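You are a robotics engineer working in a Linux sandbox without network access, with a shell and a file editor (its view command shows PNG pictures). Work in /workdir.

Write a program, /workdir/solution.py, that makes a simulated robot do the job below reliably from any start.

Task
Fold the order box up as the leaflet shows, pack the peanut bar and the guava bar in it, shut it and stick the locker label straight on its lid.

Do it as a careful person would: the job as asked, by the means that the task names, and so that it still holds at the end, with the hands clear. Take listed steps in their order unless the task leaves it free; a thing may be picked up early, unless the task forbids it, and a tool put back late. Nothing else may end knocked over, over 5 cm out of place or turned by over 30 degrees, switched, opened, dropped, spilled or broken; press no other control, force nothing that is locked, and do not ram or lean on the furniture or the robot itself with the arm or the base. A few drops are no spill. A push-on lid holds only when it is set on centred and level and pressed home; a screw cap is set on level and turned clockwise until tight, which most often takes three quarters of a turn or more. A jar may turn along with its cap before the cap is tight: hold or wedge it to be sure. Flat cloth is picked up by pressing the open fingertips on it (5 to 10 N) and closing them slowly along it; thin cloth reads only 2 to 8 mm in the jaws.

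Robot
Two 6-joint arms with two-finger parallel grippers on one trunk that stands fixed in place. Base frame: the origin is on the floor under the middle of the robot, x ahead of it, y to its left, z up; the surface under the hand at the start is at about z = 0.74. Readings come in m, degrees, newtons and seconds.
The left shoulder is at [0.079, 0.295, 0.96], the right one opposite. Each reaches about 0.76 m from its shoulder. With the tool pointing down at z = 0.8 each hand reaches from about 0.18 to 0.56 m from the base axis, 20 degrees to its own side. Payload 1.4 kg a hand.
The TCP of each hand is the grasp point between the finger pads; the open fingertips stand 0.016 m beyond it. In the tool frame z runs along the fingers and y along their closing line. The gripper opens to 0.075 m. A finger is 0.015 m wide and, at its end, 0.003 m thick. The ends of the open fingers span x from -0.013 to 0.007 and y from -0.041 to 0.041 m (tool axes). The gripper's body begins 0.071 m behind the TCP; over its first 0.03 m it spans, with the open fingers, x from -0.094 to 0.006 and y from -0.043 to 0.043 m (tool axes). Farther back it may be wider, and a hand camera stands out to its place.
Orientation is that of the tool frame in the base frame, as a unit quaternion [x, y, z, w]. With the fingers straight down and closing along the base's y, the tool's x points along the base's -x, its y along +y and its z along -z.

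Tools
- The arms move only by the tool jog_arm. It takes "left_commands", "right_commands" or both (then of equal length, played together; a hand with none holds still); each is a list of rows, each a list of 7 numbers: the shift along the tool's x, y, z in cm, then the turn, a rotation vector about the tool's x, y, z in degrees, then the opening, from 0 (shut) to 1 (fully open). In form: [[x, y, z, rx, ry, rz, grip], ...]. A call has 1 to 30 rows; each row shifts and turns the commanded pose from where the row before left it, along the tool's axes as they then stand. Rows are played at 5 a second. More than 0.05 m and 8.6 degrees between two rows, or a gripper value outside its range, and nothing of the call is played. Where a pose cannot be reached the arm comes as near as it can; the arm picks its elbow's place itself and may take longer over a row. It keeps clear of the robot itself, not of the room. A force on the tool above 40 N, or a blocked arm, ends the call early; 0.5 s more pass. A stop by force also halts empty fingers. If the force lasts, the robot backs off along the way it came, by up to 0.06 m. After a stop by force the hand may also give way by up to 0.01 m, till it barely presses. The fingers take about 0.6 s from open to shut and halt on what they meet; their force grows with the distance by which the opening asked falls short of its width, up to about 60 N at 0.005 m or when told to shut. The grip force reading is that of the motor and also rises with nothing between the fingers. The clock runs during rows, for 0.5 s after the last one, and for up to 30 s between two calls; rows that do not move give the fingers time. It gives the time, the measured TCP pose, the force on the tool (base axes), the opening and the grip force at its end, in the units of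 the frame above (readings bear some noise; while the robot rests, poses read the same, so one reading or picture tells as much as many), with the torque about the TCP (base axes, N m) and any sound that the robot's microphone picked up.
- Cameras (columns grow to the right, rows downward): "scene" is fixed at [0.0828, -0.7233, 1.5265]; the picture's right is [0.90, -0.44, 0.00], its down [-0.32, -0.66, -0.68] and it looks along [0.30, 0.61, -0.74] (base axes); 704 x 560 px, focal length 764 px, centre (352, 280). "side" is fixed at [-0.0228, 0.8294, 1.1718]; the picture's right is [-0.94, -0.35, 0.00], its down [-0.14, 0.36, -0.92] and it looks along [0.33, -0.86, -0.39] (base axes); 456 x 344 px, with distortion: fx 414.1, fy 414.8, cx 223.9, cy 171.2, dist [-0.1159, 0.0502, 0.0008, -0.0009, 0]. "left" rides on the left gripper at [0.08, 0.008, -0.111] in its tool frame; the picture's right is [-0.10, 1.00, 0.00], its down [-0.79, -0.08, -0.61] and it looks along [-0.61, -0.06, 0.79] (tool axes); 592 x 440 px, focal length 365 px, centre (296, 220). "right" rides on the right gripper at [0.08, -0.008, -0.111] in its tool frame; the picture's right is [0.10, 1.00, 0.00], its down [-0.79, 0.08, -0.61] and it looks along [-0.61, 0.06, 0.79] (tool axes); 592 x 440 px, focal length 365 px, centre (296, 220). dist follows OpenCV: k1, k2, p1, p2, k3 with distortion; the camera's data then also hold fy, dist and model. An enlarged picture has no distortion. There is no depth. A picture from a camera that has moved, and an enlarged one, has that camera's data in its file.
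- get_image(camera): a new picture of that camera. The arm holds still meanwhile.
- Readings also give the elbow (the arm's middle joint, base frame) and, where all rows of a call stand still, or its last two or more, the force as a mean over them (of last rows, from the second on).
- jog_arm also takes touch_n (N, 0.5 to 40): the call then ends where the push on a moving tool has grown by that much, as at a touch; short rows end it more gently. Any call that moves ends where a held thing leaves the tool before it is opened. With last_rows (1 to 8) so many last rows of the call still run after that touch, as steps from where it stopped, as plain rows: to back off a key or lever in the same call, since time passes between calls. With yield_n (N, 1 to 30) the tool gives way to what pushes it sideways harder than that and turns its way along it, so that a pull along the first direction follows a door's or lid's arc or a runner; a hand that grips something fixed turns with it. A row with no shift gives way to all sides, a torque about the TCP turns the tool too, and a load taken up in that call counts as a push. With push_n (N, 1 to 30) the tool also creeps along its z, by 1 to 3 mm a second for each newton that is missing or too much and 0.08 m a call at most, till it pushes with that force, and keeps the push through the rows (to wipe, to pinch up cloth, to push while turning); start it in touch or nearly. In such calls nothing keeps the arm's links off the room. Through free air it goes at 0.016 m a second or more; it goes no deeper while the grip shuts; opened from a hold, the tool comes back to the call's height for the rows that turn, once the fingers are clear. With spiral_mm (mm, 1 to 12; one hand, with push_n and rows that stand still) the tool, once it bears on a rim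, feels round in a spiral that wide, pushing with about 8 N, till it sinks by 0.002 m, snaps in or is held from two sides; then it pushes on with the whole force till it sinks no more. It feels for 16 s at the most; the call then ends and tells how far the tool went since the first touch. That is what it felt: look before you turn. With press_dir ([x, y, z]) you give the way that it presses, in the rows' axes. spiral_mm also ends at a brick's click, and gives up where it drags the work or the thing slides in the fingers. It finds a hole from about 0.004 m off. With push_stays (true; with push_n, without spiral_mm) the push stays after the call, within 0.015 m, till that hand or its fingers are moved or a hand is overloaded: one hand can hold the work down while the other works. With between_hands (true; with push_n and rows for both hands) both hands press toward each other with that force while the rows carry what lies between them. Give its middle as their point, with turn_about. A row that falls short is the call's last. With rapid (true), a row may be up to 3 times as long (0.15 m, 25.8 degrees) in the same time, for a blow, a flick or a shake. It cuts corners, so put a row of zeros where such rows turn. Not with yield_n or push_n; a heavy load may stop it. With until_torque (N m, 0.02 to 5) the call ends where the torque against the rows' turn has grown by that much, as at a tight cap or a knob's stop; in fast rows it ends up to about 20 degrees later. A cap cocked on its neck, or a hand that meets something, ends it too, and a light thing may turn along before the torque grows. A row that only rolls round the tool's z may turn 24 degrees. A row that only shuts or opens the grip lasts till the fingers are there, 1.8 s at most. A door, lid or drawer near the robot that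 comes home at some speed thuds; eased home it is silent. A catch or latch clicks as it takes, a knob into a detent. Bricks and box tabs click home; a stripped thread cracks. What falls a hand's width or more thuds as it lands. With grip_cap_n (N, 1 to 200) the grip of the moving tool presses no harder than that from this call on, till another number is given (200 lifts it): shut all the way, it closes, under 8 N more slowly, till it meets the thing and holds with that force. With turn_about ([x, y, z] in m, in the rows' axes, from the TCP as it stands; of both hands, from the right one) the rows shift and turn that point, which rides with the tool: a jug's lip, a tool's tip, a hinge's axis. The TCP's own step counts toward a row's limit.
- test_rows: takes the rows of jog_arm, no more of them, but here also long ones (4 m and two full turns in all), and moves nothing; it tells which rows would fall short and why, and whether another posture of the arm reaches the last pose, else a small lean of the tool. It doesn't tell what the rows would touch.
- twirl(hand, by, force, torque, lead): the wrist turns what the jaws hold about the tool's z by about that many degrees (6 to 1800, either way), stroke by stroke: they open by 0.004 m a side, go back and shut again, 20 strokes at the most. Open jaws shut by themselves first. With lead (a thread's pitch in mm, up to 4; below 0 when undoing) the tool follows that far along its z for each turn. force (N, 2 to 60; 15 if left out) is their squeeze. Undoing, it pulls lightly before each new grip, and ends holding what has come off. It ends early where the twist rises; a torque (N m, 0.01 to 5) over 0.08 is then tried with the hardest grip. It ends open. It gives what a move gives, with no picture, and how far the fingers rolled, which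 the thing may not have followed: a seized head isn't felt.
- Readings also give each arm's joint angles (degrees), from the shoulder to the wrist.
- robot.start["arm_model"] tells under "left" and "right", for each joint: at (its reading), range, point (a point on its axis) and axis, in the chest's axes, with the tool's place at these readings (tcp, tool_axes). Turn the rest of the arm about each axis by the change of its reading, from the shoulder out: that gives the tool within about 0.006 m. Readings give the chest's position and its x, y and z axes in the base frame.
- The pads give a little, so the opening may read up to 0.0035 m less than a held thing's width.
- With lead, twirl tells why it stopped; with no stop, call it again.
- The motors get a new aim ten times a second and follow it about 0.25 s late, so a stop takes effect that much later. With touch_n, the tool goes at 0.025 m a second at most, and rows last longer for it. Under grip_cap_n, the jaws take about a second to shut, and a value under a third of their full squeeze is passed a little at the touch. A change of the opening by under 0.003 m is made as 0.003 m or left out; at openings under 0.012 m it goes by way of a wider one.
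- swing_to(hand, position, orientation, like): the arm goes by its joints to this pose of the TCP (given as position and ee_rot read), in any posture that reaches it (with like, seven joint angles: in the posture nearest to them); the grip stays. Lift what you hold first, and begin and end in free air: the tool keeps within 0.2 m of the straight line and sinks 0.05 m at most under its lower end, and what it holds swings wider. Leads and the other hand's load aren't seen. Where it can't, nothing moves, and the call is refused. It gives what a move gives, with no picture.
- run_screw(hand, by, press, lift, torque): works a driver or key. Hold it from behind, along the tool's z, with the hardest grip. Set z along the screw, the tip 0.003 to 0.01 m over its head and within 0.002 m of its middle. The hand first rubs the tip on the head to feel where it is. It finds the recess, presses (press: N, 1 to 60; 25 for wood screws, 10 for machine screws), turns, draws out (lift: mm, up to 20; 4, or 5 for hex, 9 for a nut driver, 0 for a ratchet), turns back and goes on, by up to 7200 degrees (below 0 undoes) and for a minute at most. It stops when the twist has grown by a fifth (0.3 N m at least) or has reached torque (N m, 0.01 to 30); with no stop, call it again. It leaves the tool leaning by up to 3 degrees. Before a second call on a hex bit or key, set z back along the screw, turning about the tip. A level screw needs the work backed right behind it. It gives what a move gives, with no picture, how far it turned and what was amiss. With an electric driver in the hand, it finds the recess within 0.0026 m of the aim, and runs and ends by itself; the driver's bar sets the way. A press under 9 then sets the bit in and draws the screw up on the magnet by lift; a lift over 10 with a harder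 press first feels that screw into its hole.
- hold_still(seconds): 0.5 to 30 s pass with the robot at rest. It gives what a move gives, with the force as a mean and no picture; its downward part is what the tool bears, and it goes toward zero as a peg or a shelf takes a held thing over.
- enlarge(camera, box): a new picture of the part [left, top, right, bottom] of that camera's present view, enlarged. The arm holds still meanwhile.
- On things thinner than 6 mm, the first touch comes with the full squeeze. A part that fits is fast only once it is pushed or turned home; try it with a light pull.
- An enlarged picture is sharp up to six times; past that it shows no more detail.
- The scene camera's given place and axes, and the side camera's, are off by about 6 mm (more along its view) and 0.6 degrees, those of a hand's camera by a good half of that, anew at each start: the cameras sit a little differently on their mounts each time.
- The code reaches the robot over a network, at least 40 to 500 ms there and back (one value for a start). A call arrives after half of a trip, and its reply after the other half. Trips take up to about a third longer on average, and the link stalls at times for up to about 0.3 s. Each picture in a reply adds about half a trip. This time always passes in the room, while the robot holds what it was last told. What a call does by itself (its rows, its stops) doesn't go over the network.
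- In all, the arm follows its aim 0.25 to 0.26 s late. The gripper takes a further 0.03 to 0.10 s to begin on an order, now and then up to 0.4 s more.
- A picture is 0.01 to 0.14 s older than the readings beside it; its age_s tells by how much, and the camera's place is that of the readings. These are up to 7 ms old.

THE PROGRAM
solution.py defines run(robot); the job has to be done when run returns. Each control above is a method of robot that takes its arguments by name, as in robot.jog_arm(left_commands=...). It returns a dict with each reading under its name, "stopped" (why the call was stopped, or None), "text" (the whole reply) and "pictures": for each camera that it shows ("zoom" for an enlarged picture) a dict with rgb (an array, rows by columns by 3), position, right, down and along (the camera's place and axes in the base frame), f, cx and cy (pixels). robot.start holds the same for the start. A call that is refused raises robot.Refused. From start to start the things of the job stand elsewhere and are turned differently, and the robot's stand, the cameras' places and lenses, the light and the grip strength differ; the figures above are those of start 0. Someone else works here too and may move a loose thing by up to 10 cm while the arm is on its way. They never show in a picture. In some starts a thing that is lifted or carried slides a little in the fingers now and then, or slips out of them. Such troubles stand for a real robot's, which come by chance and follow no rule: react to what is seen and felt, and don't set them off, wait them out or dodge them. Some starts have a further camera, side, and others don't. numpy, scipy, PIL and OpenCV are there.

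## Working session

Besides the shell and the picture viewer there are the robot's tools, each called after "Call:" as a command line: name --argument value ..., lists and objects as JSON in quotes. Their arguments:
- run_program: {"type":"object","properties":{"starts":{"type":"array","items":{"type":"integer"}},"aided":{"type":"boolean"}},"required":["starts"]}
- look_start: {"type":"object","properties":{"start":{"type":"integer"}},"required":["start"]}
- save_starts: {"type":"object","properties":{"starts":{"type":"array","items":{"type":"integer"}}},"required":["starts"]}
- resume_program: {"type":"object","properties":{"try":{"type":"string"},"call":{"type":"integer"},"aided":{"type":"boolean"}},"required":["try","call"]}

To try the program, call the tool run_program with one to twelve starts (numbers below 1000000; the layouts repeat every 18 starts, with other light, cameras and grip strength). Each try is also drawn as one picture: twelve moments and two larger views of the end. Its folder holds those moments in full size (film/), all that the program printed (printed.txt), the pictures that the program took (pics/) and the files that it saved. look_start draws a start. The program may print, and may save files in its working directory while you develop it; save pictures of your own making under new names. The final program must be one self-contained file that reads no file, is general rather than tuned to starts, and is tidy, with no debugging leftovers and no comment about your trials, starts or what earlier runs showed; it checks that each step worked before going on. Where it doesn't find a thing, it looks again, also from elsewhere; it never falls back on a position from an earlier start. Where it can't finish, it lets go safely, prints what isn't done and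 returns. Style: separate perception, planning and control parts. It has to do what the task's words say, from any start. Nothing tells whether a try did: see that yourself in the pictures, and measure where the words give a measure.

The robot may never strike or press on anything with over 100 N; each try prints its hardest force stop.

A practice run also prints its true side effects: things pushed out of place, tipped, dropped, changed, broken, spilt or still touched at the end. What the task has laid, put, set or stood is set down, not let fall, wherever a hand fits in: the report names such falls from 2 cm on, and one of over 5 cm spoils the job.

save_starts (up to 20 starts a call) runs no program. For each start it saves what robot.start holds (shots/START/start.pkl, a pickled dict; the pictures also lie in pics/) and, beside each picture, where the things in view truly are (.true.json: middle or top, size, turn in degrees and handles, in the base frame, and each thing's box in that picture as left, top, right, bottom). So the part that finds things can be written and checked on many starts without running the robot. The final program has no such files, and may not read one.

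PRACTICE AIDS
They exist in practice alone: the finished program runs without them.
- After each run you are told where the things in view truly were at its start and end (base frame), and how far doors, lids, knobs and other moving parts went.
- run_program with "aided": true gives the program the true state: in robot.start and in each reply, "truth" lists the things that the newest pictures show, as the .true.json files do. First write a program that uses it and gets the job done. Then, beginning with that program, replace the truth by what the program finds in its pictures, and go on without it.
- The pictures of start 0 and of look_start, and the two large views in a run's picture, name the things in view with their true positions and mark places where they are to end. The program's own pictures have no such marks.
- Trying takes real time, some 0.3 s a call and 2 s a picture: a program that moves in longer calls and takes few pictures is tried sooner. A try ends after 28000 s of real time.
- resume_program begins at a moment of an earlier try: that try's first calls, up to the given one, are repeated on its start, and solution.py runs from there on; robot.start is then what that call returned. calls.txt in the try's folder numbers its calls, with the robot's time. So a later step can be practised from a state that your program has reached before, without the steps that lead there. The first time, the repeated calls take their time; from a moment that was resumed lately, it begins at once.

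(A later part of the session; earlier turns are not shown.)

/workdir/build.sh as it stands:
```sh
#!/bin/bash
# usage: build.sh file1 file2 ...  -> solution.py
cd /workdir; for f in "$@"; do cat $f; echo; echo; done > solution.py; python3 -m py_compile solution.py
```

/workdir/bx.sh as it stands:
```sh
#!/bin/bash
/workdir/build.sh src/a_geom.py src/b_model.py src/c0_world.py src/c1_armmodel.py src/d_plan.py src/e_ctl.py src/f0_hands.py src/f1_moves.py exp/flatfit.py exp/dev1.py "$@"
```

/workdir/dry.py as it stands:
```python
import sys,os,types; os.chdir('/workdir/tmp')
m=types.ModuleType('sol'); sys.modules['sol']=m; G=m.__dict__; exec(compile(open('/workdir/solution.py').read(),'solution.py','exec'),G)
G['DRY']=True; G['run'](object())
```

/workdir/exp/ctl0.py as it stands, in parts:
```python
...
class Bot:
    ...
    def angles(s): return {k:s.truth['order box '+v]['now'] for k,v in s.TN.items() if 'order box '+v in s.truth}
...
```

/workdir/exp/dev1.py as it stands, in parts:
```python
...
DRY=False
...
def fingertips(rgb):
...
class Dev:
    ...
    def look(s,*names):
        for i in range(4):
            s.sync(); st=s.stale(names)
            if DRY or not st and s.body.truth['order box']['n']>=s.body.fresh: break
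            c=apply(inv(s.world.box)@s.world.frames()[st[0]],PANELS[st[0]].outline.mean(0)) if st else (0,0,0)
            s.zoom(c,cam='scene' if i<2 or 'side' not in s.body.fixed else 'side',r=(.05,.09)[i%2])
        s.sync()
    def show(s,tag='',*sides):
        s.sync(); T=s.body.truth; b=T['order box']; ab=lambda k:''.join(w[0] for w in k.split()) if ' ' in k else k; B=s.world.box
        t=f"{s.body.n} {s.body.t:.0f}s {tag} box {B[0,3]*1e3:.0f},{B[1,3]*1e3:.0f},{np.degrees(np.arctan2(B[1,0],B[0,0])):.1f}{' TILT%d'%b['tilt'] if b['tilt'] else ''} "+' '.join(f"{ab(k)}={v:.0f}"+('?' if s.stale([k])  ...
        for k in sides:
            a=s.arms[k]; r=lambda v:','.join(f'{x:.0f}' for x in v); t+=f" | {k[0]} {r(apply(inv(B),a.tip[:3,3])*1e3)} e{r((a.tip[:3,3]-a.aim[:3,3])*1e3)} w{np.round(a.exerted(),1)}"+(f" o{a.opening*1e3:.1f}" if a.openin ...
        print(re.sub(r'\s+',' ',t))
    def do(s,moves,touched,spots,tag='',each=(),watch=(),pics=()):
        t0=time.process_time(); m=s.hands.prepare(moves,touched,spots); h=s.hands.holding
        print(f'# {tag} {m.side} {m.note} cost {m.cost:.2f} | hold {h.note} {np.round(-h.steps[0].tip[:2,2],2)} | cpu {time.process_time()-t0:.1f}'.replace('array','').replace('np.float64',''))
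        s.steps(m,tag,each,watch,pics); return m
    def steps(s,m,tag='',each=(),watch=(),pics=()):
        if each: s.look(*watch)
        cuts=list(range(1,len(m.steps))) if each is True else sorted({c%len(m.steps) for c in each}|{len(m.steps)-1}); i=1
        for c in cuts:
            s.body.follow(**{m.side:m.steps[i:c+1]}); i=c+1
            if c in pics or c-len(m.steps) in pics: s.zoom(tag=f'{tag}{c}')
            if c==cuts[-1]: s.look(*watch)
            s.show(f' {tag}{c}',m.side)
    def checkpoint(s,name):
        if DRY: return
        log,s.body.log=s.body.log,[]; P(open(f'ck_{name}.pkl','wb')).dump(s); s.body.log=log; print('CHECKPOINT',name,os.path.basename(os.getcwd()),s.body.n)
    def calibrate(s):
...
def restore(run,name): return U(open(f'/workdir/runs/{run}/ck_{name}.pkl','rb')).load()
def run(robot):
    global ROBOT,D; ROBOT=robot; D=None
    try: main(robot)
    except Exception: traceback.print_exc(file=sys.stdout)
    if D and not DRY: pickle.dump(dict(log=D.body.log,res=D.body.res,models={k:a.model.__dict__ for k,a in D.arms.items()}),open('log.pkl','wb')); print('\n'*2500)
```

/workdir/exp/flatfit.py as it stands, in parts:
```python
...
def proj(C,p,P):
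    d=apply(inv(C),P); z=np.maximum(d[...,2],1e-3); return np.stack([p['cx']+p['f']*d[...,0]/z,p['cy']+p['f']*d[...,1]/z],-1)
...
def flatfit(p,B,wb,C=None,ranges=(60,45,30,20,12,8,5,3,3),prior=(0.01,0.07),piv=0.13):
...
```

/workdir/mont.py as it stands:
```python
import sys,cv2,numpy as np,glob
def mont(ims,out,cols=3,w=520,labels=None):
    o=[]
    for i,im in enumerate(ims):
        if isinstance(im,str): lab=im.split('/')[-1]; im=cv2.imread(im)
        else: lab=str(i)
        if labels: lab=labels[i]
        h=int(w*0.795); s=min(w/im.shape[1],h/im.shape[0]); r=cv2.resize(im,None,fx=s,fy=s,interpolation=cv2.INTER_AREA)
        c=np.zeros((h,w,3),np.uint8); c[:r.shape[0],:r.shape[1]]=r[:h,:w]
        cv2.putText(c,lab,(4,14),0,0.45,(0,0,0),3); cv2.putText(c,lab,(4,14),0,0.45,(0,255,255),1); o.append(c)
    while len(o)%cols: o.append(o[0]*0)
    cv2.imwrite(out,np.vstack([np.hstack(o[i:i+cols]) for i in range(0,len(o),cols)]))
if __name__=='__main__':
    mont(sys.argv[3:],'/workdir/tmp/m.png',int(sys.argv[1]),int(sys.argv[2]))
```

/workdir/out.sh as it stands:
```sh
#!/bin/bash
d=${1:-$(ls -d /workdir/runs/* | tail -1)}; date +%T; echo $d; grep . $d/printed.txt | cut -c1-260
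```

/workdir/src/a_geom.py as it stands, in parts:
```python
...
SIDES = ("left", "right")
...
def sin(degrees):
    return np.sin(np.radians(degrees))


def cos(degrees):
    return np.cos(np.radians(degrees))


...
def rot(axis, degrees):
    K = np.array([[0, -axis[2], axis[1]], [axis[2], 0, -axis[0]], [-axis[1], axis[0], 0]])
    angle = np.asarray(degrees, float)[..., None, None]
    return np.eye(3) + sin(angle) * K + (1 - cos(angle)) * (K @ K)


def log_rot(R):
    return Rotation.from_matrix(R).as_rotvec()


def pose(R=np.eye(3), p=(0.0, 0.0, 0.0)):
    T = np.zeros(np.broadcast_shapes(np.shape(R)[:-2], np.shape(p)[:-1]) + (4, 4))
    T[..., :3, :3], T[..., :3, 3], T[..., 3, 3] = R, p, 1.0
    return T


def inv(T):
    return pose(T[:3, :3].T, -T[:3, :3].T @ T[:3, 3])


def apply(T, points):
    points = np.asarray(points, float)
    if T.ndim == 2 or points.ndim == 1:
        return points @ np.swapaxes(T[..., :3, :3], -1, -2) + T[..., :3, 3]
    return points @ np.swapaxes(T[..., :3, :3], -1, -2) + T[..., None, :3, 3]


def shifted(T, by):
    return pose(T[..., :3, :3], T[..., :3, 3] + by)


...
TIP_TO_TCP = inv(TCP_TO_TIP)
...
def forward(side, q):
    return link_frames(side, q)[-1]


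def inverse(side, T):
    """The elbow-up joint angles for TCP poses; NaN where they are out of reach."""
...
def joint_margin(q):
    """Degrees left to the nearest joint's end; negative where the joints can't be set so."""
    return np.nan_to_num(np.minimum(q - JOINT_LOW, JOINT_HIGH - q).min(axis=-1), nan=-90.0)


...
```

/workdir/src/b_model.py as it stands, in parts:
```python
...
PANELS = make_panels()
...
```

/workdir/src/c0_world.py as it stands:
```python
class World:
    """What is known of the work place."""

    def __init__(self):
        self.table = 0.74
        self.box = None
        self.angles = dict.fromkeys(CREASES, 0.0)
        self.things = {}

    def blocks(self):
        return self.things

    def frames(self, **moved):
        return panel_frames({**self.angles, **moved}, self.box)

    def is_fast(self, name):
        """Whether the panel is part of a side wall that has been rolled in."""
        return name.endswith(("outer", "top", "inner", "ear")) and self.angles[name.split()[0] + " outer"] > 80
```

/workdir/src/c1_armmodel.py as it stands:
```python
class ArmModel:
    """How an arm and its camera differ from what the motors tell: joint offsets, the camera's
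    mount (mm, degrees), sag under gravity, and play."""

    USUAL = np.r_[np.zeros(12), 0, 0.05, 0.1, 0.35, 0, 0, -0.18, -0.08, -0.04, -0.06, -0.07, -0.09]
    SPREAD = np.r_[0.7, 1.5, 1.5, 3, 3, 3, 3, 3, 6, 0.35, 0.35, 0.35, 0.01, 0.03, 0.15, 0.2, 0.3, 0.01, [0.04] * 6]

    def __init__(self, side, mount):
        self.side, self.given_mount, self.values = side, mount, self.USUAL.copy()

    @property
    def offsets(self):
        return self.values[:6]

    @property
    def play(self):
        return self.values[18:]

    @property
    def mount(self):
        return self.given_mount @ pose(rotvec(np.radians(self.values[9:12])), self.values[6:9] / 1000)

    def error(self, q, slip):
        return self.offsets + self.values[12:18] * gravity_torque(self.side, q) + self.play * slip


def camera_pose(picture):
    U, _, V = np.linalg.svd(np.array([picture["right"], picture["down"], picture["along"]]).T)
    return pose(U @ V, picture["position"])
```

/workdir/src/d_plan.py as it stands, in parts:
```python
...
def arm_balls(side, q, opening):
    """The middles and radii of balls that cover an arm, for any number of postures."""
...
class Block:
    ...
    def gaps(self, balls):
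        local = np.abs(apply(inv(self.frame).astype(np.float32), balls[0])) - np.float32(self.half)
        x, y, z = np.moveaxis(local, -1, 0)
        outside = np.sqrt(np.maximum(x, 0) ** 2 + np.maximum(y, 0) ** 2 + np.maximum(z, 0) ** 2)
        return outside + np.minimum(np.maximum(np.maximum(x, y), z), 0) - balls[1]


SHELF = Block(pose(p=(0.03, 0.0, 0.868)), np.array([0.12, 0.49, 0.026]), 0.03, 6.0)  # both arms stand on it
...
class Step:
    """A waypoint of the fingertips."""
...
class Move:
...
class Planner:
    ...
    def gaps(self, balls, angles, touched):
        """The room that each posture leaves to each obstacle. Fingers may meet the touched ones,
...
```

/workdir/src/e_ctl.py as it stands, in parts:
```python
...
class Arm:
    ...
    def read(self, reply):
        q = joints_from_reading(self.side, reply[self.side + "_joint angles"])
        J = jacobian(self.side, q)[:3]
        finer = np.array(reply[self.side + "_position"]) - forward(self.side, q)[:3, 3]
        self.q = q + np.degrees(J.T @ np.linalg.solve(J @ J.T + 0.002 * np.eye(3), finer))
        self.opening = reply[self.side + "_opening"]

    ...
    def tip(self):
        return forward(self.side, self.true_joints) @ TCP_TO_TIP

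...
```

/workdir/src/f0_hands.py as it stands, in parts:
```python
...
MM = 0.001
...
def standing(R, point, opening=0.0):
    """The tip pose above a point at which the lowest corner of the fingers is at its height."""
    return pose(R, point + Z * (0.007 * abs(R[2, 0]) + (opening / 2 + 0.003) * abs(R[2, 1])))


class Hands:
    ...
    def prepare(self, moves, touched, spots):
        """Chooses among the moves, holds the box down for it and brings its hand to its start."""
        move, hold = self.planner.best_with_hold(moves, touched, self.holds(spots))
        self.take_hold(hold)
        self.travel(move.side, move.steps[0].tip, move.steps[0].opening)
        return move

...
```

Call:
run_program --starts '[6,4]' --aided true

```text
start 6: the program ran to its end; ended at 140 s after 66 calls; force stops 0; side effects: none; picture: runs/015_start6/film.png
truly, at the start (base frame, m): order box middle [0.383, 0.064, 0.741], turned -81.0 degrees; peanut bar middle [0.291, 0.34, 0.748], turned -121.0 degrees; order box inside top [0.386, 0.065, 0.743], turned -81.0 degrees; guava bar middle [0.489, 0.389, 0.748], turned 20.0 degrees; locker label middle [0.399, -0.27, 0.815], turned -128.0 degrees; label feeder middle [0.446, -0.307, 0.777], turned -128.0 degrees; order box left inner wall middle [0.355, 0.249, 0.741], turned to 0.0 degrees (shut 90.0, open 0.0); order box left wall top middle [0.359, 0.217, 0.741], turned to 0.0 degrees (shut 90.0, open 0.0); order box left outer wall middle [0.364, 0.185, 0.741], turned to -0.0 degrees (shut 90.0, open 0.0); order box left front ear middle [0.282, 0.165, 0.741], turned to -0.0 degrees (shut 90.0, open 0.0); order box left back ear middle [0.449, 0.19, 0.741], turned to 0.0 degrees (shut 90.0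, open 0.0); order box front wall middle [0.298, 0.051, 0.741], turned to 0.0 degrees (shut 90.0, open 0.0); order box back wall middle [0.467, 0.077, 0.741], turned to -0.0 degrees (shut 90.0, open 0.0); order box left lid wing middle [0.535, 0.192, 0.741], turned to 0.0 degrees (shut 90.0, open 0.0); order box lid middle [0.55, 0.089, 0.741], turned to -0.0 degrees (shut 90.0, open 0.0); order box right inner wall middle [0.411, -0.121, 0.741], turned to 0.0 degrees (shut 90.0, open 0.0)
truly, at the end (base frame, m): order box middle [0.383, 0.064, 0.742], turned -81.0 degrees; peanut bar middle [0.291, 0.34, 0.748], turned -121.0 degrees; order box inside top [0.387, 0.065, 0.743], turned -81.0 degrees; guava bar middle [0.489, 0.389, 0.748], turned 20.0 degrees; locker label middle [0.399, -0.27, 0.815], turned -128.0 degrees; label feeder middle [0.446, -0.307, 0.777], turned -128.0 degrees; order box left inner wall middle [0.355, 0.249, 0.742], turned to -0.0 degrees (shut 90.0, open 0.0); order box left wall top middle [0.36, 0.217, 0.742], turned to -0.0 degrees (shut 90.0, open 0.0); order box left outer wall middle [0.365, 0.185, 0.742], turned to 0.0 degrees (shut 90.0, open 0.0); order box left front ear middle [0.283, 0.165, 0.742], turned to 0.0 degrees (shut 90.0, open 0.0); order box left back ear middle [0.449, 0.19, 0.742], turned to 0.0 degrees (shut 90.0, open 0.0); order box right inner wall middle [0.411, -0.121, 0.742], turned to -0.0 degrees (shut 90.0, open 0.0); order box right wall top middle [0.406, -0.089, 0.742], turned to -0.0 degrees (shut 90.0, open 0.0); order box left lid wing middle [0.536, 0.192, 0.742], turned to 0.0 degrees (shut 90.0, open 0.0); order box right front ear middle [0.317, -0.062, 0.742], turned to 0.0 degrees (shut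 90.0, open 0.0); order box right outer wall middle [0.402, -0.057, 0.742], turned to 0.0 degrees (shut 90.0, open 0.0)
truly, parts that move: order box left inner wall turns from 90 (shut) to 0 (open) degrees: 0 at the start, 0 to 0 on the way, -0 at the end; order box left wall top turns from 90 (shut) to 0 (open) degrees: 0 at the start, 0 to 0 on the way, -0 at the end; order box left outer wall turns from 90 (shut) to 0 (open) degrees: -0 at the start, -0 to -0 on the way, 0 at the end; order box left front ear turns from 90 (shut) to 0 (open) degrees: -0 at the start, -0 to -0 on the way, 0 at the end; order box left back ear turns from 90 (shut) to 0 (open) degrees: 0 at the start, 0 to 0 on the way, 0 at the end; order box front wall turns from 90 (shut) to 0 (open) degrees: 0 at the start, 0 to 0 on the way, 0 at the end; order box back wall turns from 90 (shut) to 0 (open) degrees: -0 at the start, -0 to -0 on the way, -0 at the end; order box left lid wing turns from 90 (shut) to 0 (open) degrees: 0 at the start, 0 to 0 on the way, 0 at the end

start 4: the program ran to its end; ended at 145 s after 70 calls; force stops 0; side effects: none; picture: runs/015_start4/film.png
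truly, at the start (base frame, m): order box middle [0.365, 0.065, 0.741], turned -96.0 degrees; peanut bar middle [0.58, 0.353, 0.748], turned 123.0 degrees; order box inside top [0.369, 0.064, 0.743], turned -96.0 degrees; guava bar middle [0.319, 0.309, 0.748], turned 105.0 degrees; locker label middle [0.524, -0.265, 0.815], turned -123.0 degrees; order box right front ear middle [0.269, -0.04, 0.741], turned to -0.0 degrees (shut 90.0, open 0.0); order box right outer wall middle [0.352, -0.057, 0.741], turned to -0.0 degrees (shut 90.0, open 0.0); order box right wall top middle [0.348, -0.089, 0.741], turned to 0.0 degrees (shut 90.0, open 0.0); order box right inner wall middle [0.345, -0.121, 0.741], turned to 0.0 degrees (shut 90.0, open 0.0); order box front wall middle [0.281, 0.074, 0.741], turned to 0.0 degrees (shut 90.0, open 0.0); order box left front ear middle [0.294, 0.188, 0.741], turned to -0.0 degrees (shut 90.0, open 0.0); order box left inner wall middle [0.386, 0.25, 0.741], turned to 0.0 degrees (shut 90.0, open 0.0); order box left wall top middle [0.382, 0.219, 0.741], turned to 0.0 degrees (shut 90.0, open 0.0); order box left outer wall middle [0.379, 0.186, 0.741], turned to -0.0 degrees (shut 90.0, open 0.0); order box right back ear middle [0.436, -0.059, 0.741], turned to 0.0 degrees (shut 90.0, open 0.0); order box back wall middle [0.45, 0.055, 0.741], turned to -0.0 degrees (shut 90.0, open 0.0)
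truly, at the end (base frame, m): order box middle [0.366, 0.065, 0.742], turned -96.0 degrees; peanut bar middle [0.58, 0.353, 0.748], turned 123.0 degrees; order box inside top [0.37, 0.064, 0.743], turned -96.0 degrees; guava bar middle [0.319, 0.309, 0.748], turned 105.0 degrees; locker label middle [0.524, -0.265, 0.815], turned -123.0 degrees; order box left inner wall middle [0.386, 0.25, 0.742], turned to -0.0 degrees (shut 90.0, open 0.0); order box left wall top middle [0.382, 0.219, 0.742], turned to -0.0 degrees (shut 90.0, open 0.0); order box left front ear middle [0.294, 0.188, 0.742], turned to 0.0 degrees (shut 90.0, open 0.0); order box left outer wall middle [0.379, 0.187, 0.742], turned to 0.0 degrees (shut 90.0, open 0.0); order box left back ear middle [0.462, 0.17, 0.742], turned to 0.0 degrees (shut 90.0, open 0.0); order box right inner wall middle [0.345, -0.121, 0.742], turned to -0.0 degrees (shut 90.0, open 0.0); label feeder middle [0.575, -0.298, 0.777], turned -123.0 degrees; order box front wall middle [0.281, 0.074, 0.742], turned to -0.0 degrees (shut 90.0, open 0.0); order box right wall top middle [0.349, -0.089, 0.742], turned to -0.0 degrees (shut 90.0, open 0.0); order box left lid wing middle [0.546, 0.149, 0.742], turned to 0.0 degrees (shut 90.0, open 0.0); order box right outer wall middle [0.352, -0.057, 0.742], turned to 0.0 degrees (shut 90.0, open 0.0)
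truly, parts that move: order box right front ear turns from 90 (shut) to 0 (open) degrees: -0 at the start, -0 to -0 on the way, 0 at the end; order box right outer wall turns from 90 (shut) to 0 (open) degrees: -0 at the start, -0 to -0 on the way, 0 at the end; order box right wall top turns from 90 (shut) to 0 (open) degrees: 0 at the start, 0 to 0 on the way, -0 at the end; order box right inner wall turns from 90 (shut) to 0 (open) degrees: 0 at the start, 0 to 0 on the way, -0 at the end; order box front wall turns from 90 (shut) to 0 (open) degrees: 0 at the start, 0 to 0 on the way, -0 at the end; order box left front ear turns from 90 (shut) to 0 (open) degrees: -0 at the start, -0 to -0 on the way, 0 at the end; order box left inner wall turns from 90 (shut) to 0 (open) degrees: 0 at the start, 0 to 0 on the way, -0 at the end; order box left wall top turns from 90 (shut) to 0 (open) degrees: 0 at the start, 0 to 0 on the way, -0 at the end
```

```bash
cd /workdir && for d in $(ls -d runs/* | tail -2); do ./out.sh $d; done
```

```text
05:40:59
runs/015_start4
cal 16 [ 0.3 -0.  -0.6  1.   1.1  1.1  0.6  0.5 -0.1  0.3  0.2 -0.1] [ 0.8 -2.9  0.8 -5.1  0.3  1.4 -0.2 -3.  -1.3  0.1 -0.   0.3] box [1.1 2.3 1.7 0.1] rms 2.17
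cpu 2.784029042
CHECKPOINT cal 015_start4 36
left [ 0.6 -1.2  0.9 -1.5  1.2 -2.5  0.5 -2. ]
right [ 1.8  0.9 -0.5 -1.9  0.7 -0.5  0.5 -0.8]
05:40:59
runs/015_start6
cal 14 [-0.  -1.2 -0.3 -0.   0.1 -0.8  0.5 -0.2 -2.7 -0.1  0.1 -0.2] [-1.3  0.7 -1.1  3.1 -0.6  3.7  0.8 -1.1 -1.3  0.2  0.3  0.1] box [-3.4 -1.3 -0.5  0.3] rms 1.53
cpu 2.534167235
CHECKPOINT cal 015_start6 32
left [-0.2 -1.9 -1.4 -3.3  0.1 -2.9 -0.7 -2.8]
right [-1.1 -4.  -2.6 -7.1 -1.3 -5.9 -2.2 -5.5]
```

```bash
cd /workdir && cat > lib.py <<'EOF'
import sys; sys.path.insert(0,'/workdir')
for f in open('/workdir/bx.sh').read().split('build.sh')[1].split()[:-1]: exec(compile(open('/workdir/'+f).read(),f,'exec'))
from mont import mont
from plot import plot,grid
ROBOT=None
EOF
cat > tmp/cal.py <<'EOF'
exec(open('/workdir/lib.py').read())
for run in sys.argv[1:]:
    d=restore(run,'cal'); L=pickle.load(open(f'/workdir/runs/{run}/log.pkl','rb')); B=d.world.box; PV=pose(p=[0,0,.13]); obs=[]
    for p in L['log']:
        k=p['cam']; f=flatfit(p,B,d.wb[k])
        if f['inl']>50 and np.median(abs(f['r']))<.3: obs.append((k,p,inv(B)@f['C']@PV,np.linalg.cholesky(np.linalg.inv(f['cov']+np.diag([.0004**2]*3+[.0015**2]*3))).T,f))
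    tips={k:fingertips(np.median([o[1]['rgb'] for o in obs if o[0]==k],0)) for k in SIDES}
    def res(x,pr=0):
        o=[x[48:]/[20,20,3,1]]; Bx=B@pose(rot(Z,x[50]),(x[48]/1e3,x[49]/1e3,x[51]/1e3))
        for i,k in enumerate(SIDES):
            m=d.arms[k].model; m.values=x[24*i:24*i+24]; p=[q[1] for q in obs if q[0]==k][0]
            o+=[(m.values-m.USUAL)/m.SPREAD,(proj(m.mount,p,np.array([[.0068,-.0388,.0135],[.0068,.0388,.0135]]))-tips[k]).ravel()/.5]
        for k,p,M,W,f in obs:
            a=p['arms'][k]; m=d.arms[k].model; D=inv(Bx@M)@forward(k,a['q']+m.error(a['q'],a['slip']))@m.mount@PV
            e=np.r_[D[:3,3],log_rot(D[:3,:3])]; o.append(W@e)
            if pr: print(k[0],p['n'],f['inl'],f['vis'],'%.2f'%np.median(abs(f['r'])),np.round(e[:3]*1e3,1),np.round(np.degrees(e[3:]),2),'%.1f'%np.linalg.norm(o[-1]),p.get('age_s'))
        return np.concatenate(o)
    r=least_squares(res,np.r_[ArmModel.USUAL,ArmModel.USUAL,0,0,0,0],max_nfev=8); r=least_squares(res,r.x,loss='cauchy',f_scale=1.5,max_nfev=30); res(r.x,1)
    print('cal',len(obs),np.round(r.x[:12],1),np.round(r.x[24:36],1),'box',np.round(r.x[48:],1),'rms %.2f'%r.fun[60:].std())
EOF
python3 tmp/cal.py 015_start4 015_start6
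```

```text
l 4 214 458 0.17 [ 0.1 -1.   0.3] [ 0.    0.05 -0.16] 2.5 0.025
l 6 103 428 0.16 [-0.5 -0.5 -0.6] [-0.12  0.33 -0.08] 2.5 0.035
l 8 231 472 0.15 [-1.3  0.5  0.1] [ 0.07 -0.04 -0.03] 3.2 0.032
l 10 90 389 0.18 [-0.2 -0.3  0.2] [-0.08 -0.05  0.15] 1.2 0.026
l 12 126 223 0.18 [0.  0.3 0.7] [-0.1   0.04 -0.05] 1.6 0.034
l 14 153 336 0.10 [0.3 0.3 0.1] [-0.12  0.03  0.45] 4.5 0.036
l 16 86 216 0.17 [-0.6  0.3 -0.2] [ 0.09 -0.32  0.08] 2.9 0.032
l 18 79 201 0.20 [ 0.9  0.  -0.7] [0.27 0.03 0.26] 4.1 0.043
r 21 228 488 0.14 [-1.7 -0.4  0.3] [-0.03  0.23  0.05] 2.2 0.028
r 23 152 410 0.12 [-0.3 -0.5 -2. ] [-0.05  0.01  0.15] 4.4 0.019
r 25 195 404 0.09 [ 0.1  0.4 -0.2] [ 0.05  0.04 -0.01] 1.1 0.034
r 27 109 332 0.25 [0.3 0.4 0.3] [0.09 0.25 0.02] 2.3 0.044
r 29 166 285 0.12 [-0.6  1.4  0.9] [-0.35  0.12  0.18] 5.5 0.039
r 31 170 385 0.10 [-0.3  0.3  0.4] [-0.14 -0.15 -0.1 ] 2.6 0.048
r 33 90 228 0.15 [ 0.5 -0.3  0.4] [ 0.13  0.38 -0.09] 3.2 0.032
r 35 103 224 0.12 [-0.5 -0.2 -0.6] [ 0.09 -0.24 -0.02] 2.5 0.032
cal 16 [ 2.1 -1.3  0.4  0.8  1.3  1.9  1.  -0.  -0.7 -0.1  0.  -0. ] [ 2.3 -2.3 -0.2 -4.7  0.   2.5 -1.3 -3.5 -1.5  0.1  0.3 -0.1] box [-1.6 14.9  2.5  0.5] rms 1.27
l 4 191 473 0.16 [ 0.7 -0.9  0.6] [-0.03 -0.18 -0.24] 2.6 0.048
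l 6 116 415 0.16 [ 0.1 -0.3 -0.3] [-0.    0.11 -0.02] 1.3 0.029
l 8 195 434 0.11 [-1.3  0.3 -0.1] [ 0.39 -0.35 -0.03] 6.3 0.05
l 10 90 322 0.16 [-0.1  0.3 -0.1] [-0.23 -0.09  0.03] 1.9 0.04
l 12 137 263 0.14 [0.1 0.6 0.1] [-0.04  0.04 -0.06] 1.7 0.053
l 14 152 366 0.08 [0.8 0.1 0.5] [-0.19 -0.03  0.54] 5.5 0.052
l 16 77 222 0.28 [ 0.3 -0.2 -0. ] [ 0.2  -0.24 -0.02] 1.2 0.032
l 18 106 214 0.17 [-0.3  0.  -0.2] [0.06 0.15 0.09] 1.2 0.053
r 21 116 442 0.18 [-0.1 -0.9 -0.1] [-0.36  0.05  0.11] 2.3 0.023
r 23 225 495 0.11 [ 0.3  2.1 -0.1] [ 0.1  -0.05  0.04] 5.0 0.024
r 25 122 222 0.14 [-0.1 -0.   0.2] [-0.13 -0.04 -0.05] 0.9 0.025
r 27 144 344 0.10 [-0.2 -0.7  0.2] [-0.66  0.05 -0.31] 5.0 0.021
r 29 88 211 0.26 [-0.1 -0.9  0.3] [0.51 0.11 0.02] 4.1 0.031
r 31 75 134 0.24 [ 0.5 -0.1 -3.2] [ 0.36 -0.26 -0.23] 7.0 0.028
cal 14 [-1.1 -1.1 -0.  -0.2  0.3 -1.3  0.9  0.1 -2.9 -0.  -0.  -0.2] [-1.5 -0.8  0.8  2.3 -0.7  4.1  0.4 -1.6 -1.  -0.   0.4  0.1] box [-7.4 -6.  -1.   0.1] rms 1.58
```

```bash
cd /workdir && sed -i 's|x\[48:\]/\[20,20,3,1\]|x[48:]/[.4,.4,.2,.3]|' exp/dev1.py && cat > src/f1_moves.py <<'EOF'
CREASE_STIFFNESS = 0.45  # N m a radian, for each metre of crease


class Hinge:
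    """A crease as it stands in the room. Angle 0 is in line with the parent panel."""

    def __init__(self, world, name, **moved):
        panel = PANELS[name]
        frame = world.frames(**moved)[panel.parent]
        self.name, self.pivot = name, apply(frame, panel.pivot)
        self.axis, self.outward, self.up = (frame[:3, :3] @ d for d in (panel.axis, panel.outward, Z))
        self.length = np.ptp(panel.outline @ panel.axis)

    def ray(self, angle):
        return cos(angle) * self.outward + sin(angle) * self.up

    def point(self, along, radius, angle, above=0.0):
        return self.pivot + (along * self.axis + radius * self.ray(angle) + above * self.ray(angle + 90)) * MM

    def resistance(self, angle, radius):
        """The force that holds the fresh crease at this angle."""
        strain = min(angle, np.clip(angle / 2, 30, 72))
        return CREASE_STIFFNESS * self.length * np.radians(strain) / (radius * MM) * self.ray(angle + 90)


def astride(hinge, angle, flip, slant=0.0):
    """A hand that points down a panel at this angle with a finger on either face, leaning by
    the slant along the crease. Flip tells which finger is on the upper face."""
    y, z = flip * hinge.ray(angle + 90), -cos(slant) * hinge.ray(angle) - sin(slant) * hinge.axis
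    return np.column_stack([np.cross(y, z), y, z])


def edge_lifts(world, name, width, places, then):
    """Ways to raise a flat panel: a fingertip bears against its cut edge and carries that up.
    The finger then gets behind the panel and goes on with the steps that then() gives."""
    hinge, opening, moves = Hinge(world, name), 0.03, []
    for side, along, flip in product(SIDES, places, (1, -1)):
        def finger(radius, angle, above, tilt=10.0):
            R = astride(hinge, 90 - tilt, flip)
            return pose(R, hinge.point(along, radius, angle, above) + flip * R[:, 1] * opening / 2)

        steps = [Step(finger(width + 6, 0, 25), opening), Step(finger(width + 6, 0, 5), opening),
                 Step(finger(width + 5, 0, -2), opening, -1.5 * Z, pace=0.002),
                 Step(finger(width - 1, 0, -2), opening, -6.5 * hinge.ray(0))]
        steps += [Step(finger(width - 1, angle, -2), opening, -force * hinge.ray(angle), {name: angle}, pace)
                  for angle, force, pace in ((8, 6.5, 0.002), (30, 6, 0.005), (55, 5, 0.008), (78, 4, 0.008))]
        steps += [Step(finger(width + 8, 72, -2), opening, angles={name: 38}),
                  Step(finger(width + 10, 30, -2), opening, angles={name: 38}, pace=0.015),
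                  Step(finger(width, 0, 6, 15), opening, angles={name: 38}, pace=0.012)]
        moves.append(Move(side, steps + then(hinge, along, flip, finger), note=(along, flip)))
    return moves
EOF
cat > exp/e10.py <<'EOF'
def main(robot):
    global D
    d=D=Dev(robot); d.calibrate(); d.checkpoint('cal'); w=d.world
    def over(h,along,flip,finger):
        return [Step(finger(46,a,-1.5,15),.03,angles={'front':a}) for a in (20,60,90,120,145,160,120,70)]+[Step(finger(85,70,-1.5,15),.03,angles={'front':90})]
    d.do(edge_lifts(w,'front',58.8,(-60,-30,30,60),over),['front'],[(u,v,1.5) for u in(40,85) for v in(-70,-35,0,35,70)],'front',each=(3,4,7,10,12,13,14,15,16),watch=['front'])
    d.checkpoint('front')
    def carry(h,along,flip,finger):
        S=[Step(finger(r,a,-1.5,15),.03,angles={'tuck':t}) for r,a,t in((40,20,45),(30,75,75))]; R=astride(h,80,flip); b=Hinge(w,'back')
        S+=[Step(pose(R,h.point(along,28,80)),0.003,angles={'tuck':80}),Step(pose(R,h.point(along,28,80)),0,angles={'tuck':80})]
        for a in (20,40,60,80,100,120):
            t=max(80,a-15); S.append(Step(pose(astride(h,t,flip),b.point(along,166,a)+.028*h.ray(t)),0,3*b.ray(a),{'back':a,'tuck':t-a},.015))
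        S+=[replace(S[-1],push=np.zeros(3))]
        a=70;T=pose(astride(h,75,flip),b.point(along,192,a)); A={'back':60}
        S+=[Step(T,0,angles=A,pace=.02),Step(T,.05,angles=A),Step(shifted(T,.05*b.ray(70)),.05,angles=A)]
        return S
    d.do(edge_lifts(w,'tuck',53.4,(-45,-20,0,20,45),carry),['tuck'],[(u,v,1.5) for u in(-20,10) for v in(-185,-125,-70,-35,0,35,70,125,185)],'tuck',each=(3,7,10,14,16,18,20,22),watch=['back','lid','tuck'],pics=(14,20,-1))
    d.checkpoint('tuck')
EOF
./bx.sh exp/e10.py
```

```text
(no output)
```

Call:
run_program --starts '[4]' --aided true

```text
start 4: the program ran to its end; ended at 101 s after 49 calls; force stops 0; side effects: ob box back is still touched; picture: runs/016_start4/film.png
truly, at the start (base frame, m): order box middle [0.365, 0.065, 0.741], turned -96.0 degrees; peanut bar middle [0.58, 0.353, 0.748], turned 123.0 degrees; order box inside top [0.369, 0.064, 0.743], turned -96.0 degrees; guava bar middle [0.319, 0.309, 0.748], turned 105.0 degrees; locker label middle [0.524, -0.265, 0.815], turned -123.0 degrees; order box right front ear middle [0.269, -0.04, 0.741], turned to -0.0 degrees (shut 90.0, open 0.0); order box right outer wall middle [0.352, -0.057, 0.741], turned to -0.0 degrees (shut 90.0, open 0.0); order box right wall top middle [0.348, -0.089, 0.741], turned to 0.0 degrees (shut 90.0, open 0.0); order box right inner wall middle [0.345, -0.121, 0.741], turned to 0.0 degrees (shut 90.0, open 0.0); order box front wall middle [0.281, 0.074, 0.741], turned to 0.0 degrees (shut 90.0, open 0.0); order box left front ear middle [0.294, 0.188, 0.741], turned to -0.0 degrees (shut 90.0, open 0.0); order box left inner wall middle [0.386, 0.25, 0.741], turned to 0.0 degrees (shut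 90.0, open 0.0); order box left wall top middle [0.382, 0.219, 0.741], turned to 0.0 degrees (shut 90.0, open 0.0); order box left outer wall middle [0.379, 0.186, 0.741], turned to -0.0 degrees (shut 90.0, open 0.0); order box right back ear middle [0.436, -0.059, 0.741], turned to 0.0 degrees (shut 90.0, open 0.0); order box back wall middle [0.45, 0.055, 0.741], turned to -0.0 degrees (shut 90.0, open 0.0)
truly, at the end (base frame, m): order box middle [0.369, 0.067, 0.742], turned -98.0 degrees; peanut bar middle [0.58, 0.353, 0.748], turned 123.0 degrees; order box inside top [0.373, 0.066, 0.743], turned -98.0 degrees; guava bar middle [0.319, 0.309, 0.748], turned 105.0 degrees; locker label middle [0.524, -0.265, 0.815], turned -123.0 degrees; order box right back ear middle [0.436, -0.059, 0.742], turned to 0.5 degrees (shut 90.0, open 0.0); order box back wall middle [0.454, 0.055, 0.741], turned to 0.1 degrees (shut 90.0, open 0.0); order box right outer wall middle [0.352, -0.054, 0.742], turned to 0.1 degrees (shut 90.0, open 0.0); order box right lid wing middle [0.523, -0.059, 0.742], turned to 0.1 degrees (shut 90.0, open 0.0); order box front wall middle [0.285, 0.079, 0.742], turned to 0.3 degrees (shut 90.0, open 0.0); order box right wall top middle [0.347, -0.086, 0.742], turned to -0.0 degrees (shut 90.0, open 0.0); order box right front ear middle [0.27, -0.035, 0.742], turned to -0.0 degrees (shut 90.0, open 0.0); order box lid middle [0.537, 0.043, 0.742], turned to 0.0 degrees (shut 90.0, open 0.0); order box right inner wall middle [0.343, -0.118, 0.742], turned to -0.0 degrees (shut 90.0, open 0.0); order box left front ear middle [0.302, 0.193, 0.742], turned to -0.1 degrees (shut 90.0, open 0.0); order box tuck flap middle [0.616, 0.032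, 0.742], turned to -0.0 degrees (shut 90.0, open 0.0)
truly, parts that move: order box right front ear turns from 90 (shut) to 0 (open) degrees: -0 at the start, -0 to -0 on the way, -0 at the end; order box right outer wall turns from 90 (shut) to 0 (open) degrees: -0 at the start, -0 to 2.5 on the way, 0.1 at the end; order box right wall top turns from 90 (shut) to 0 (open) degrees: 0 at the start, 0 to 0 on the way, -0 at the end; order box right inner wall turns from 90 (shut) to 0 (open) degrees: 0 at the start, 0 to 0 on the way, -0 at the end; order box front wall turns from 90 (shut) to 0 (open) degrees: 0 at the start, 0 to 4.4 on the way, 0.3 at the end; order box left front ear turns from 90 (shut) to 0 (open) degrees: -0 at the start, -0.1 to -0 on the way, -0.1 at the end; order box left inner wall turns from 90 (shut) to 0 (open) degrees: 0 at the start, 0 to 0 on the way, 0 at the end; order box left wall top turns from 90 (shut) to 0 (open) degrees: 0 at the start, 0 to 0 on the way, 0 at the end
```

```bash
cd /workdir && ./out.sh
```

```text
05:43:55
/workdir/runs/016_start4
cal 16 [ 0.1 -0.1 -0.3  1.2  1.2  1.2  0.8  0.4 -0.2  0.3  0.1 -0.1] [ 0.8 -3.1  1.1 -5.1  0.3  1.5 -0.  -3.2 -1.2  0.  -0.2  0.3] box [1.1 1.5 1.5 0.1] rms 2.04
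CHECKPOINT cal 016_start4 36
# front left (-30, 1) cost 0.60 | hold (85, -70, 1.5) [-0.   -0.34] | cpu 1.6
40 82s front3 box 366,65,-6.3 | l -101,-27,4 e-0,3,4 w[ 7.3 -1.5 -3. ] o30.6
41 84s front4 box 367,66,-7.1 TILT1 | l -101,-27,6 e1,6,-3 w[ 5.7 -1.7 1.1] o30.6
42 87s front7 box 370,67,-7.9 TILT12 front=4 back=12 ro=2 | l -96,-25,42 e-35,14,-17 w[ 5.4 -0.5 1.5] o30.6
43 90s front10 box 369,67,-8.1 | l -108,-31,7 e-4,5,-3 w[ 0.3 -0.4 1.4] o29.9
44 92s front12 box 369,67,-8.1 | l -68,-37,44 e1,-2,1 w[-0.1 0.3 -0.1] o29.9
45 93s front13 box 369,67,-8.1 | l -46,-35,48 e-0,-0,-2 w[-0.4 0.1 1. ] o29.9
46 95s front14 box 369,67,-8.1 | l -23,-34,42 e-0,-1,-2 w[-0.3 -0.1 1.1] o29.9
47 96s front15 box 369,67,-8.1 | l -9,-33,28 e-2,0,-3 w[-0.1 -0.1 1.2] o29.9
48 97s front16 box 369,67,-8.1 | l -3,-32,18 e-1,1,-3 w[-0.1 -0.2 1.4] o29.9
49 101s front19 box 369,67,-8.1 | l -73,-36,83 e2,-1,-1 w[-0.5 0.1 0.7] o29.9
CHECKPOINT front 016_start4 49
Traceback (most recent call last):
  File "solution.py", line 1017, in run
    try: main(robot)
         ~~~~^^^^^^^
  File "solution.py", line 1038, in main
    d.do(edge_lifts(w,'tuck',53.4,(-45,-20,0,20,45),carry),['tuck'],[(u,v,1.5) for u in(-20,10) for v in(-185,-125,-70,-35,0,35,70,125,185)],'tuck',each=(3,7,10,14,16,18,20,22),watch=['back','lid','tuck'],pics=(14,20,-1))
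    ~~~~^^^^^^^^^^^^^^^^^^^^^^^^^^^^^^^^^^^^^^^^^^^^^^^^^^^^^^^^^^^^^^^^^^^^^^^^^^^^^^^^^^^^^^^^^^^^^^^^^^^^^^^^^^^^^^^^^^^^^^^^^^^^^^^^^^^^^^^^^^^^^^^^^^^^^^^^^^^^^^^^^^^^^^^^^^^^^^^^^^^^^^^^^^^^^^^^^^^^^^^^^^^^^^^^^^^^^
  File "solution.py", line 973, in do
    t0=time.process_time(); m=s.hands.prepare(moves,touched,spots); h=s.hands.holding
                              ~~~~~~~~~~~~~~~^^^^^^^^^^^^^^^^^^^^^
  File "solution.py", line 765, in prepare
    move, hold = self.planner.best_with_hold(moves, touched, self.holds(spots))
                 ~~~~~~~~~~~~~~~~~~~~~~~~~~~^^^^^^^^^^^^^^^^^^^^^^^^^^^^^^^^^^^
  File "solution.py", line 482, in best_with_hold
    ranked, best = self.ranked(moves, touched), None
                   ~~~~~~~~~~~^^^^^^^^^^^^^^^^
  File "solution.py", line 466, in ranked
    raise Failure("no arm reaches there")
<run_path>.Failure: no arm reaches there
```

```bash
cd /workdir && cat >> exp/dev1.py <<'EOF'
def why(moves,n=3):
    o=[]
    for m in moves:
        q=inverse(m.side,np.array([s.tip for s in m.steps])@TIP_TO_TCP); j=joint_margin(q); sh=np.nan_to_num(SHELF.gaps(arm_balls(m.side,q,np.array([s.opening for s in m.steps]))).min(1),nan=1)
        o.append((min(j.min(),sh.min()*1e3-8),m.side,m.note,'step',int(j.argmin()),np.round(q[j.argmin()]),'shelf',int(sh.argmin()),int(sh.min()*1e3)))
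    for e in sorted(o,key=lambda e:-e[0])[:n]: print('  why %.0f'%e[0],*e[1:])
EOF
python3 - <<'EOF'
s=open('/workdir/exp/dev1.py').read()
s=s.replace("t0=time.process_time(); m=s.hands.prepare(moves,touched,spots); h=s.hands.holding","""t0=time.process_time()
        try: m=s.hands.prepare(moves,touched,spots)
        except Failure: why(moves); raise
        h=s.hands.holding""")
s=s.replace("except Exception: traceback.print_exc(file=sys.stdout)","except Exception as e: print('EXC',repr(e),[(f.name,f.lineno) for f in traceback.extract_tb(e.__traceback__)][1:])")
s=s.replace("x[48:]/[.4,.4,.2,.3]","x[48:]/[.1,.1,.03,.1]")
s=s.replace("""            if c==cuts[-1]: s.look(*watch)
            s.show(""","""            if c==cuts[-1]: s.look(*watch)
            if DRY: s.world.angles.update(m.steps[c].angles); continue
            s.show(""")
open('/workdir/exp/dev1.py','w').write(s)
EOF
sed -i "s/d=D=Dev(robot); d.calibrate(); d.checkpoint('cal');/d=D=restore('016_start4','cal');/; s/for u in(40,85) for v in(-70,-35,0,35,70)/for u in(20,) for v in(-185,-125,-70,-35,0,35,70,125,185)/" exp/e10.py; ./bx.sh exp/e10.py; python3 dry.py
```

```text
# front left (60, 1) cost 2.41 | hold (20, -70, 1.5) [ 0.24 -0.24] | cpu 2.1
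  why -90 left (-45, 1) step 0 [ -16.   nan   nan   nan   -2. -100.] shelf 18 90
  why -90 left (-45, -1) step 0 [-24.  nan  nan  nan  -3.  73.] shelf 19 113
  why -90 left (-20, 1) step 0 [ -19.   nan   nan   nan   -2. -102.] shelf 18 81
EXC Failure('no arm reaches there') [('main', 1048), ('do', 974), ('prepare', 765), ('best_with_hold', 482), ('ranked', 466)]
```

```bash
cd /workdir
python3 - <<'EOF'
s=open('/workdir/src/f1_moves.py').read()
s=s.replace("""    for side, along, flip in product(SIDES, places, (1, -1)):
        def finger(radius, angle, above, tilt=10.0):
            R = astride(hinge, 90 - tilt, flip)
            return pose(R, hinge.point(along, radius, angle, above) + flip * R[:, 1] * opening / 2)
""","""    for side, along, flip, slant in product(SIDES, places, (1, -1), (0, -10, 10, -20, 20)):
        def finger(radius, angle, above, tilt=10.0):
            R = astride(hinge, 90 - tilt, flip, slant)
            return shifted(standing(R, hinge.point(along, radius, angle, above)), flip * R[:, 1] * opening / 2)
""").replace("note=(along, flip)))","(slant / 20) ** 2, (along, flip, slant)))")
open('/workdir/src/f1_moves.py','w').write(s)
EOF
cat > exp/e10.py <<'EOF'
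def main(robot):
    global D
    d=D=restore('016_start4','cal'); w=d.world; n='left wing'
    def carry(h,along,flip,finger):
        S=[Step(finger(r,a,-1.5,15),.03,angles={n:t}) for r,a,t in((36,20,45),(26,75,75))]; T=pose(finger(0,0,0)[:3,:3],h.point(along,22,80))
        S+=[Step(T,o,angles={n:80}) for o in (.003,0,0)]; G=inv(w.frames(**{n:80})[n])@T
        for b,l in ((20,0),(45,0),(70,-15),(85,-30),(100,-45),(115,-60),(130,-75),(145,-90),(160,-105),(130,-80),(90,-55)):
            A={n:80,'back':b,'lid':l}; S.append(Step(w.frames(**A)[n]@G,0,angles=A,pace=.01))
        S+=[Step(S[-1].tip,.05,angles=A),Step(S[-1].tip@pose(p=(0,0,-.04)),.05,angles=A)]
        return S
    d.do(edge_lifts(w,n,49.5,(170,180),carry),[n],[(u,v,1.5) for u in(-20,10) for v in(-185,-125,-70,-35,0,35,70,125,185)],'wing',each=(3,7,10,15,17,18,19,20,21,22,23,24,26),watch=['back','lid',n],pics=(17,24,-1))
    d.checkpoint('back')
EOF
./bx.sh exp/e10.py; python3 dry.py
```

```text
# wing left (170, -1, -10) cost 3.86 | hold (10, -185, 1.5) [-0. -0.] | cpu 1.6
```

```bash
cd /workdir && cat > exp/e10.py <<'EOF'
def main(robot):
    global D
    d=D=restore('016_start4','cal'); w=d.world; n='left wing'
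    def up(h,along,flip,finger):
        return [Step(finger(38,a,-1.5,15),.03,angles={n:a}) for a in (20,60,100,140,100,60)]+[Step(finger(75,65,-1.5,15),.03,angles={n:70})]
    d.do(edge_lifts(w,n,49.5,(170,180),up),[n],[(u,v,1.5) for u in(100,130,160) for v in(-70,-35,0,35)],'wing',each=(3,7,10,14),watch=['back','lid',n])
    h=Hinge(w,n); ms=[]
    for slant in (0,-10,-20):
        R=astride(h,80,-1,slant); T=pose(R,h.point(175,22,80))
        S=[Step(shifted(T,.05*Z),.05),Step(T,.05)]+[Step(T,o,angles={n:80}) for o in (.003,0,0)]; G=inv(w.frames(**{n:80})[n])@T
        for b,l in ((20,0),(45,0),(70,-20),(85,-35),(100,-50),(115,-65),(130,-80),(145,-95),(160,-110),(130,-80),(90,-45)):
            A={n:80,'back':b,'lid':l}; S.append(Step(w.frames(**A)[n]@G,0,angles=A,pace=.01))
        S+=[Step(S[-1].tip,.05,angles=A),Step(S[-1].tip@pose(p=(0,0,-.04)),.05,angles=A)]; ms.append(Move('left',S,abs(slant)/10,slant))
    d.do(ms,[n],[(u,v,1.5) for u in(-20,10) for v in(-185,-125,-70)],'back',each=(4,6,7,8,9,10,11,12,13,14,15),watch=['back','lid',n],pics=(6,13,-1))
    d.checkpoint('back')
EOF
./bx.sh exp/e10.py; python3 dry.py
```

```text
# wing left (170, -1, -10) cost 0.42 | hold (160, -70, 1.5) [-0.34  0.  ] | cpu 0.7
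# back left -10 cost 1.01 | hold (10, -185, 1.5) [-0. -0.] | cpu 0.5
```

Call:
resume_program --try "016_start4" --call 36 --aided true

```text
start 4: the program ran to its end; ended at 128 s after 31 calls; force stops 0; side effects: ob box right side is still touched; picture: runs/017_start4/film.png
truly, at the start (base frame, m): order box middle [0.365, 0.065, 0.741], turned -96.0 degrees; peanut bar middle [0.58, 0.353, 0.748], turned 123.0 degrees; order box inside top [0.369, 0.064, 0.743], turned -96.0 degrees; guava bar middle [0.319, 0.309, 0.748], turned 105.0 degrees; locker label middle [0.524, -0.265, 0.815], turned -123.0 degrees; order box right front ear middle [0.269, -0.04, 0.741], turned to -0.0 degrees (shut 90.0, open 0.0); order box right outer wall middle [0.352, -0.057, 0.741], turned to -0.0 degrees (shut 90.0, open 0.0); order box right wall top middle [0.348, -0.089, 0.741], turned to 0.0 degrees (shut 90.0, open 0.0); order box right inner wall middle [0.345, -0.121, 0.741], turned to 0.0 degrees (shut 90.0, open 0.0); order box front wall middle [0.281, 0.074, 0.741], turned to 0.0 degrees (shut 90.0, open 0.0); order box left front ear middle [0.294, 0.188, 0.741], turned to -0.0 degrees (shut 90.0, open 0.0); order box left inner wall middle [0.386, 0.25, 0.741], turned to 0.0 degrees (shut 90.0, open 0.0); order box left wall top middle [0.382, 0.219, 0.741], turned to 0.0 degrees (shut 90.0, open 0.0); order box left outer wall middle [0.379, 0.186, 0.741], turned to -0.0 degrees (shut 90.0, open 0.0); order box right back ear middle [0.436, -0.059, 0.741], turned to 0.0 degrees (shut 90.0, open 0.0); order box back wall middle [0.45, 0.055, 0.741], turned to -0.0 degrees (shut 90.0, open 0.0)
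truly, at the end (base frame, m): order box middle [0.366, 0.065, 0.742], turned -96.0 degrees; peanut bar middle [0.58, 0.353, 0.748], turned 123.0 degrees; order box inside top [0.37, 0.064, 0.743], turned -96.0 degrees; guava bar middle [0.319, 0.309, 0.748], turned 105.0 degrees; locker label middle [0.524, -0.265, 0.815], turned -123.0 degrees; order box right outer wall middle [0.353, -0.057, 0.741], turned to -0.0 degrees (shut 90.0, open 0.0); order box right wall top middle [0.35, -0.089, 0.741], turned to 0.3 degrees (shut 90.0, open 0.0); order box right front ear middle [0.27, -0.04, 0.742], turned to 0.0 degrees (shut 90.0, open 0.0); order box right inner wall middle [0.346, -0.121, 0.742], turned to 0.0 degrees (shut 90.0, open 0.0); order box right back ear middle [0.438, -0.058, 0.742], turned to 0.1 degrees (shut 90.0, open 0.0); order box front wall middle [0.281, 0.074, 0.742], turned to 0.0 degrees (shut 90.0, open 0.0); order box left outer wall middle [0.379, 0.187, 0.742], turned to -0.0 degrees (shut 90.0, open 0.0); order box left back ear middle [0.462, 0.17, 0.742], turned to 0.0 degrees (shut 90.0, open 0.0); order box left wall top middle [0.383, 0.219, 0.742], turned to -0.0 degrees (shut 90.0, open 0.0); order box left inner wall middle [0.386, 0.25, 0.742], turned to -0.0 degrees (shut 90.0, open 0.0); order box back wall middle [0.451, 0.056, 0.742], turned to -0.0 degrees (shut 90.0, open 0.0)
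truly, parts that move: order box right front ear turns from 90 (shut) to 0 (open) degrees: -0 at the start, -0 to -0 on the way, 0 at the end; order box right outer wall turns from 90 (shut) to 0 (open) degrees: -0 at the start, -0 to -0 on the way, -0 at the end; order box right wall top turns from 90 (shut) to 0 (open) degrees: 0 at the start, 0 to 0.3 on the way, 0.3 at the end; order box right inner wall turns from 90 (shut) to 0 (open) degrees: 0 at the start, 0 to 0 on the way, 0 at the end; order box front wall turns from 90 (shut) to 0 (open) degrees: 0 at the start, 0 to 0 on the way, 0 at the end; order box left front ear turns from 90 (shut) to 0 (open) degrees: -0 at the start, -0 to -0 on the way, 0 at the end; order box left inner wall turns from 90 (shut) to 0 (open) degrees: 0 at the start, 0 to 0 on the way, -0 at the end; order box left wall top turns from 90 (shut) to 0 (open) degrees: 0 at the start, 0 to 0 on the way, -0 at the end
```

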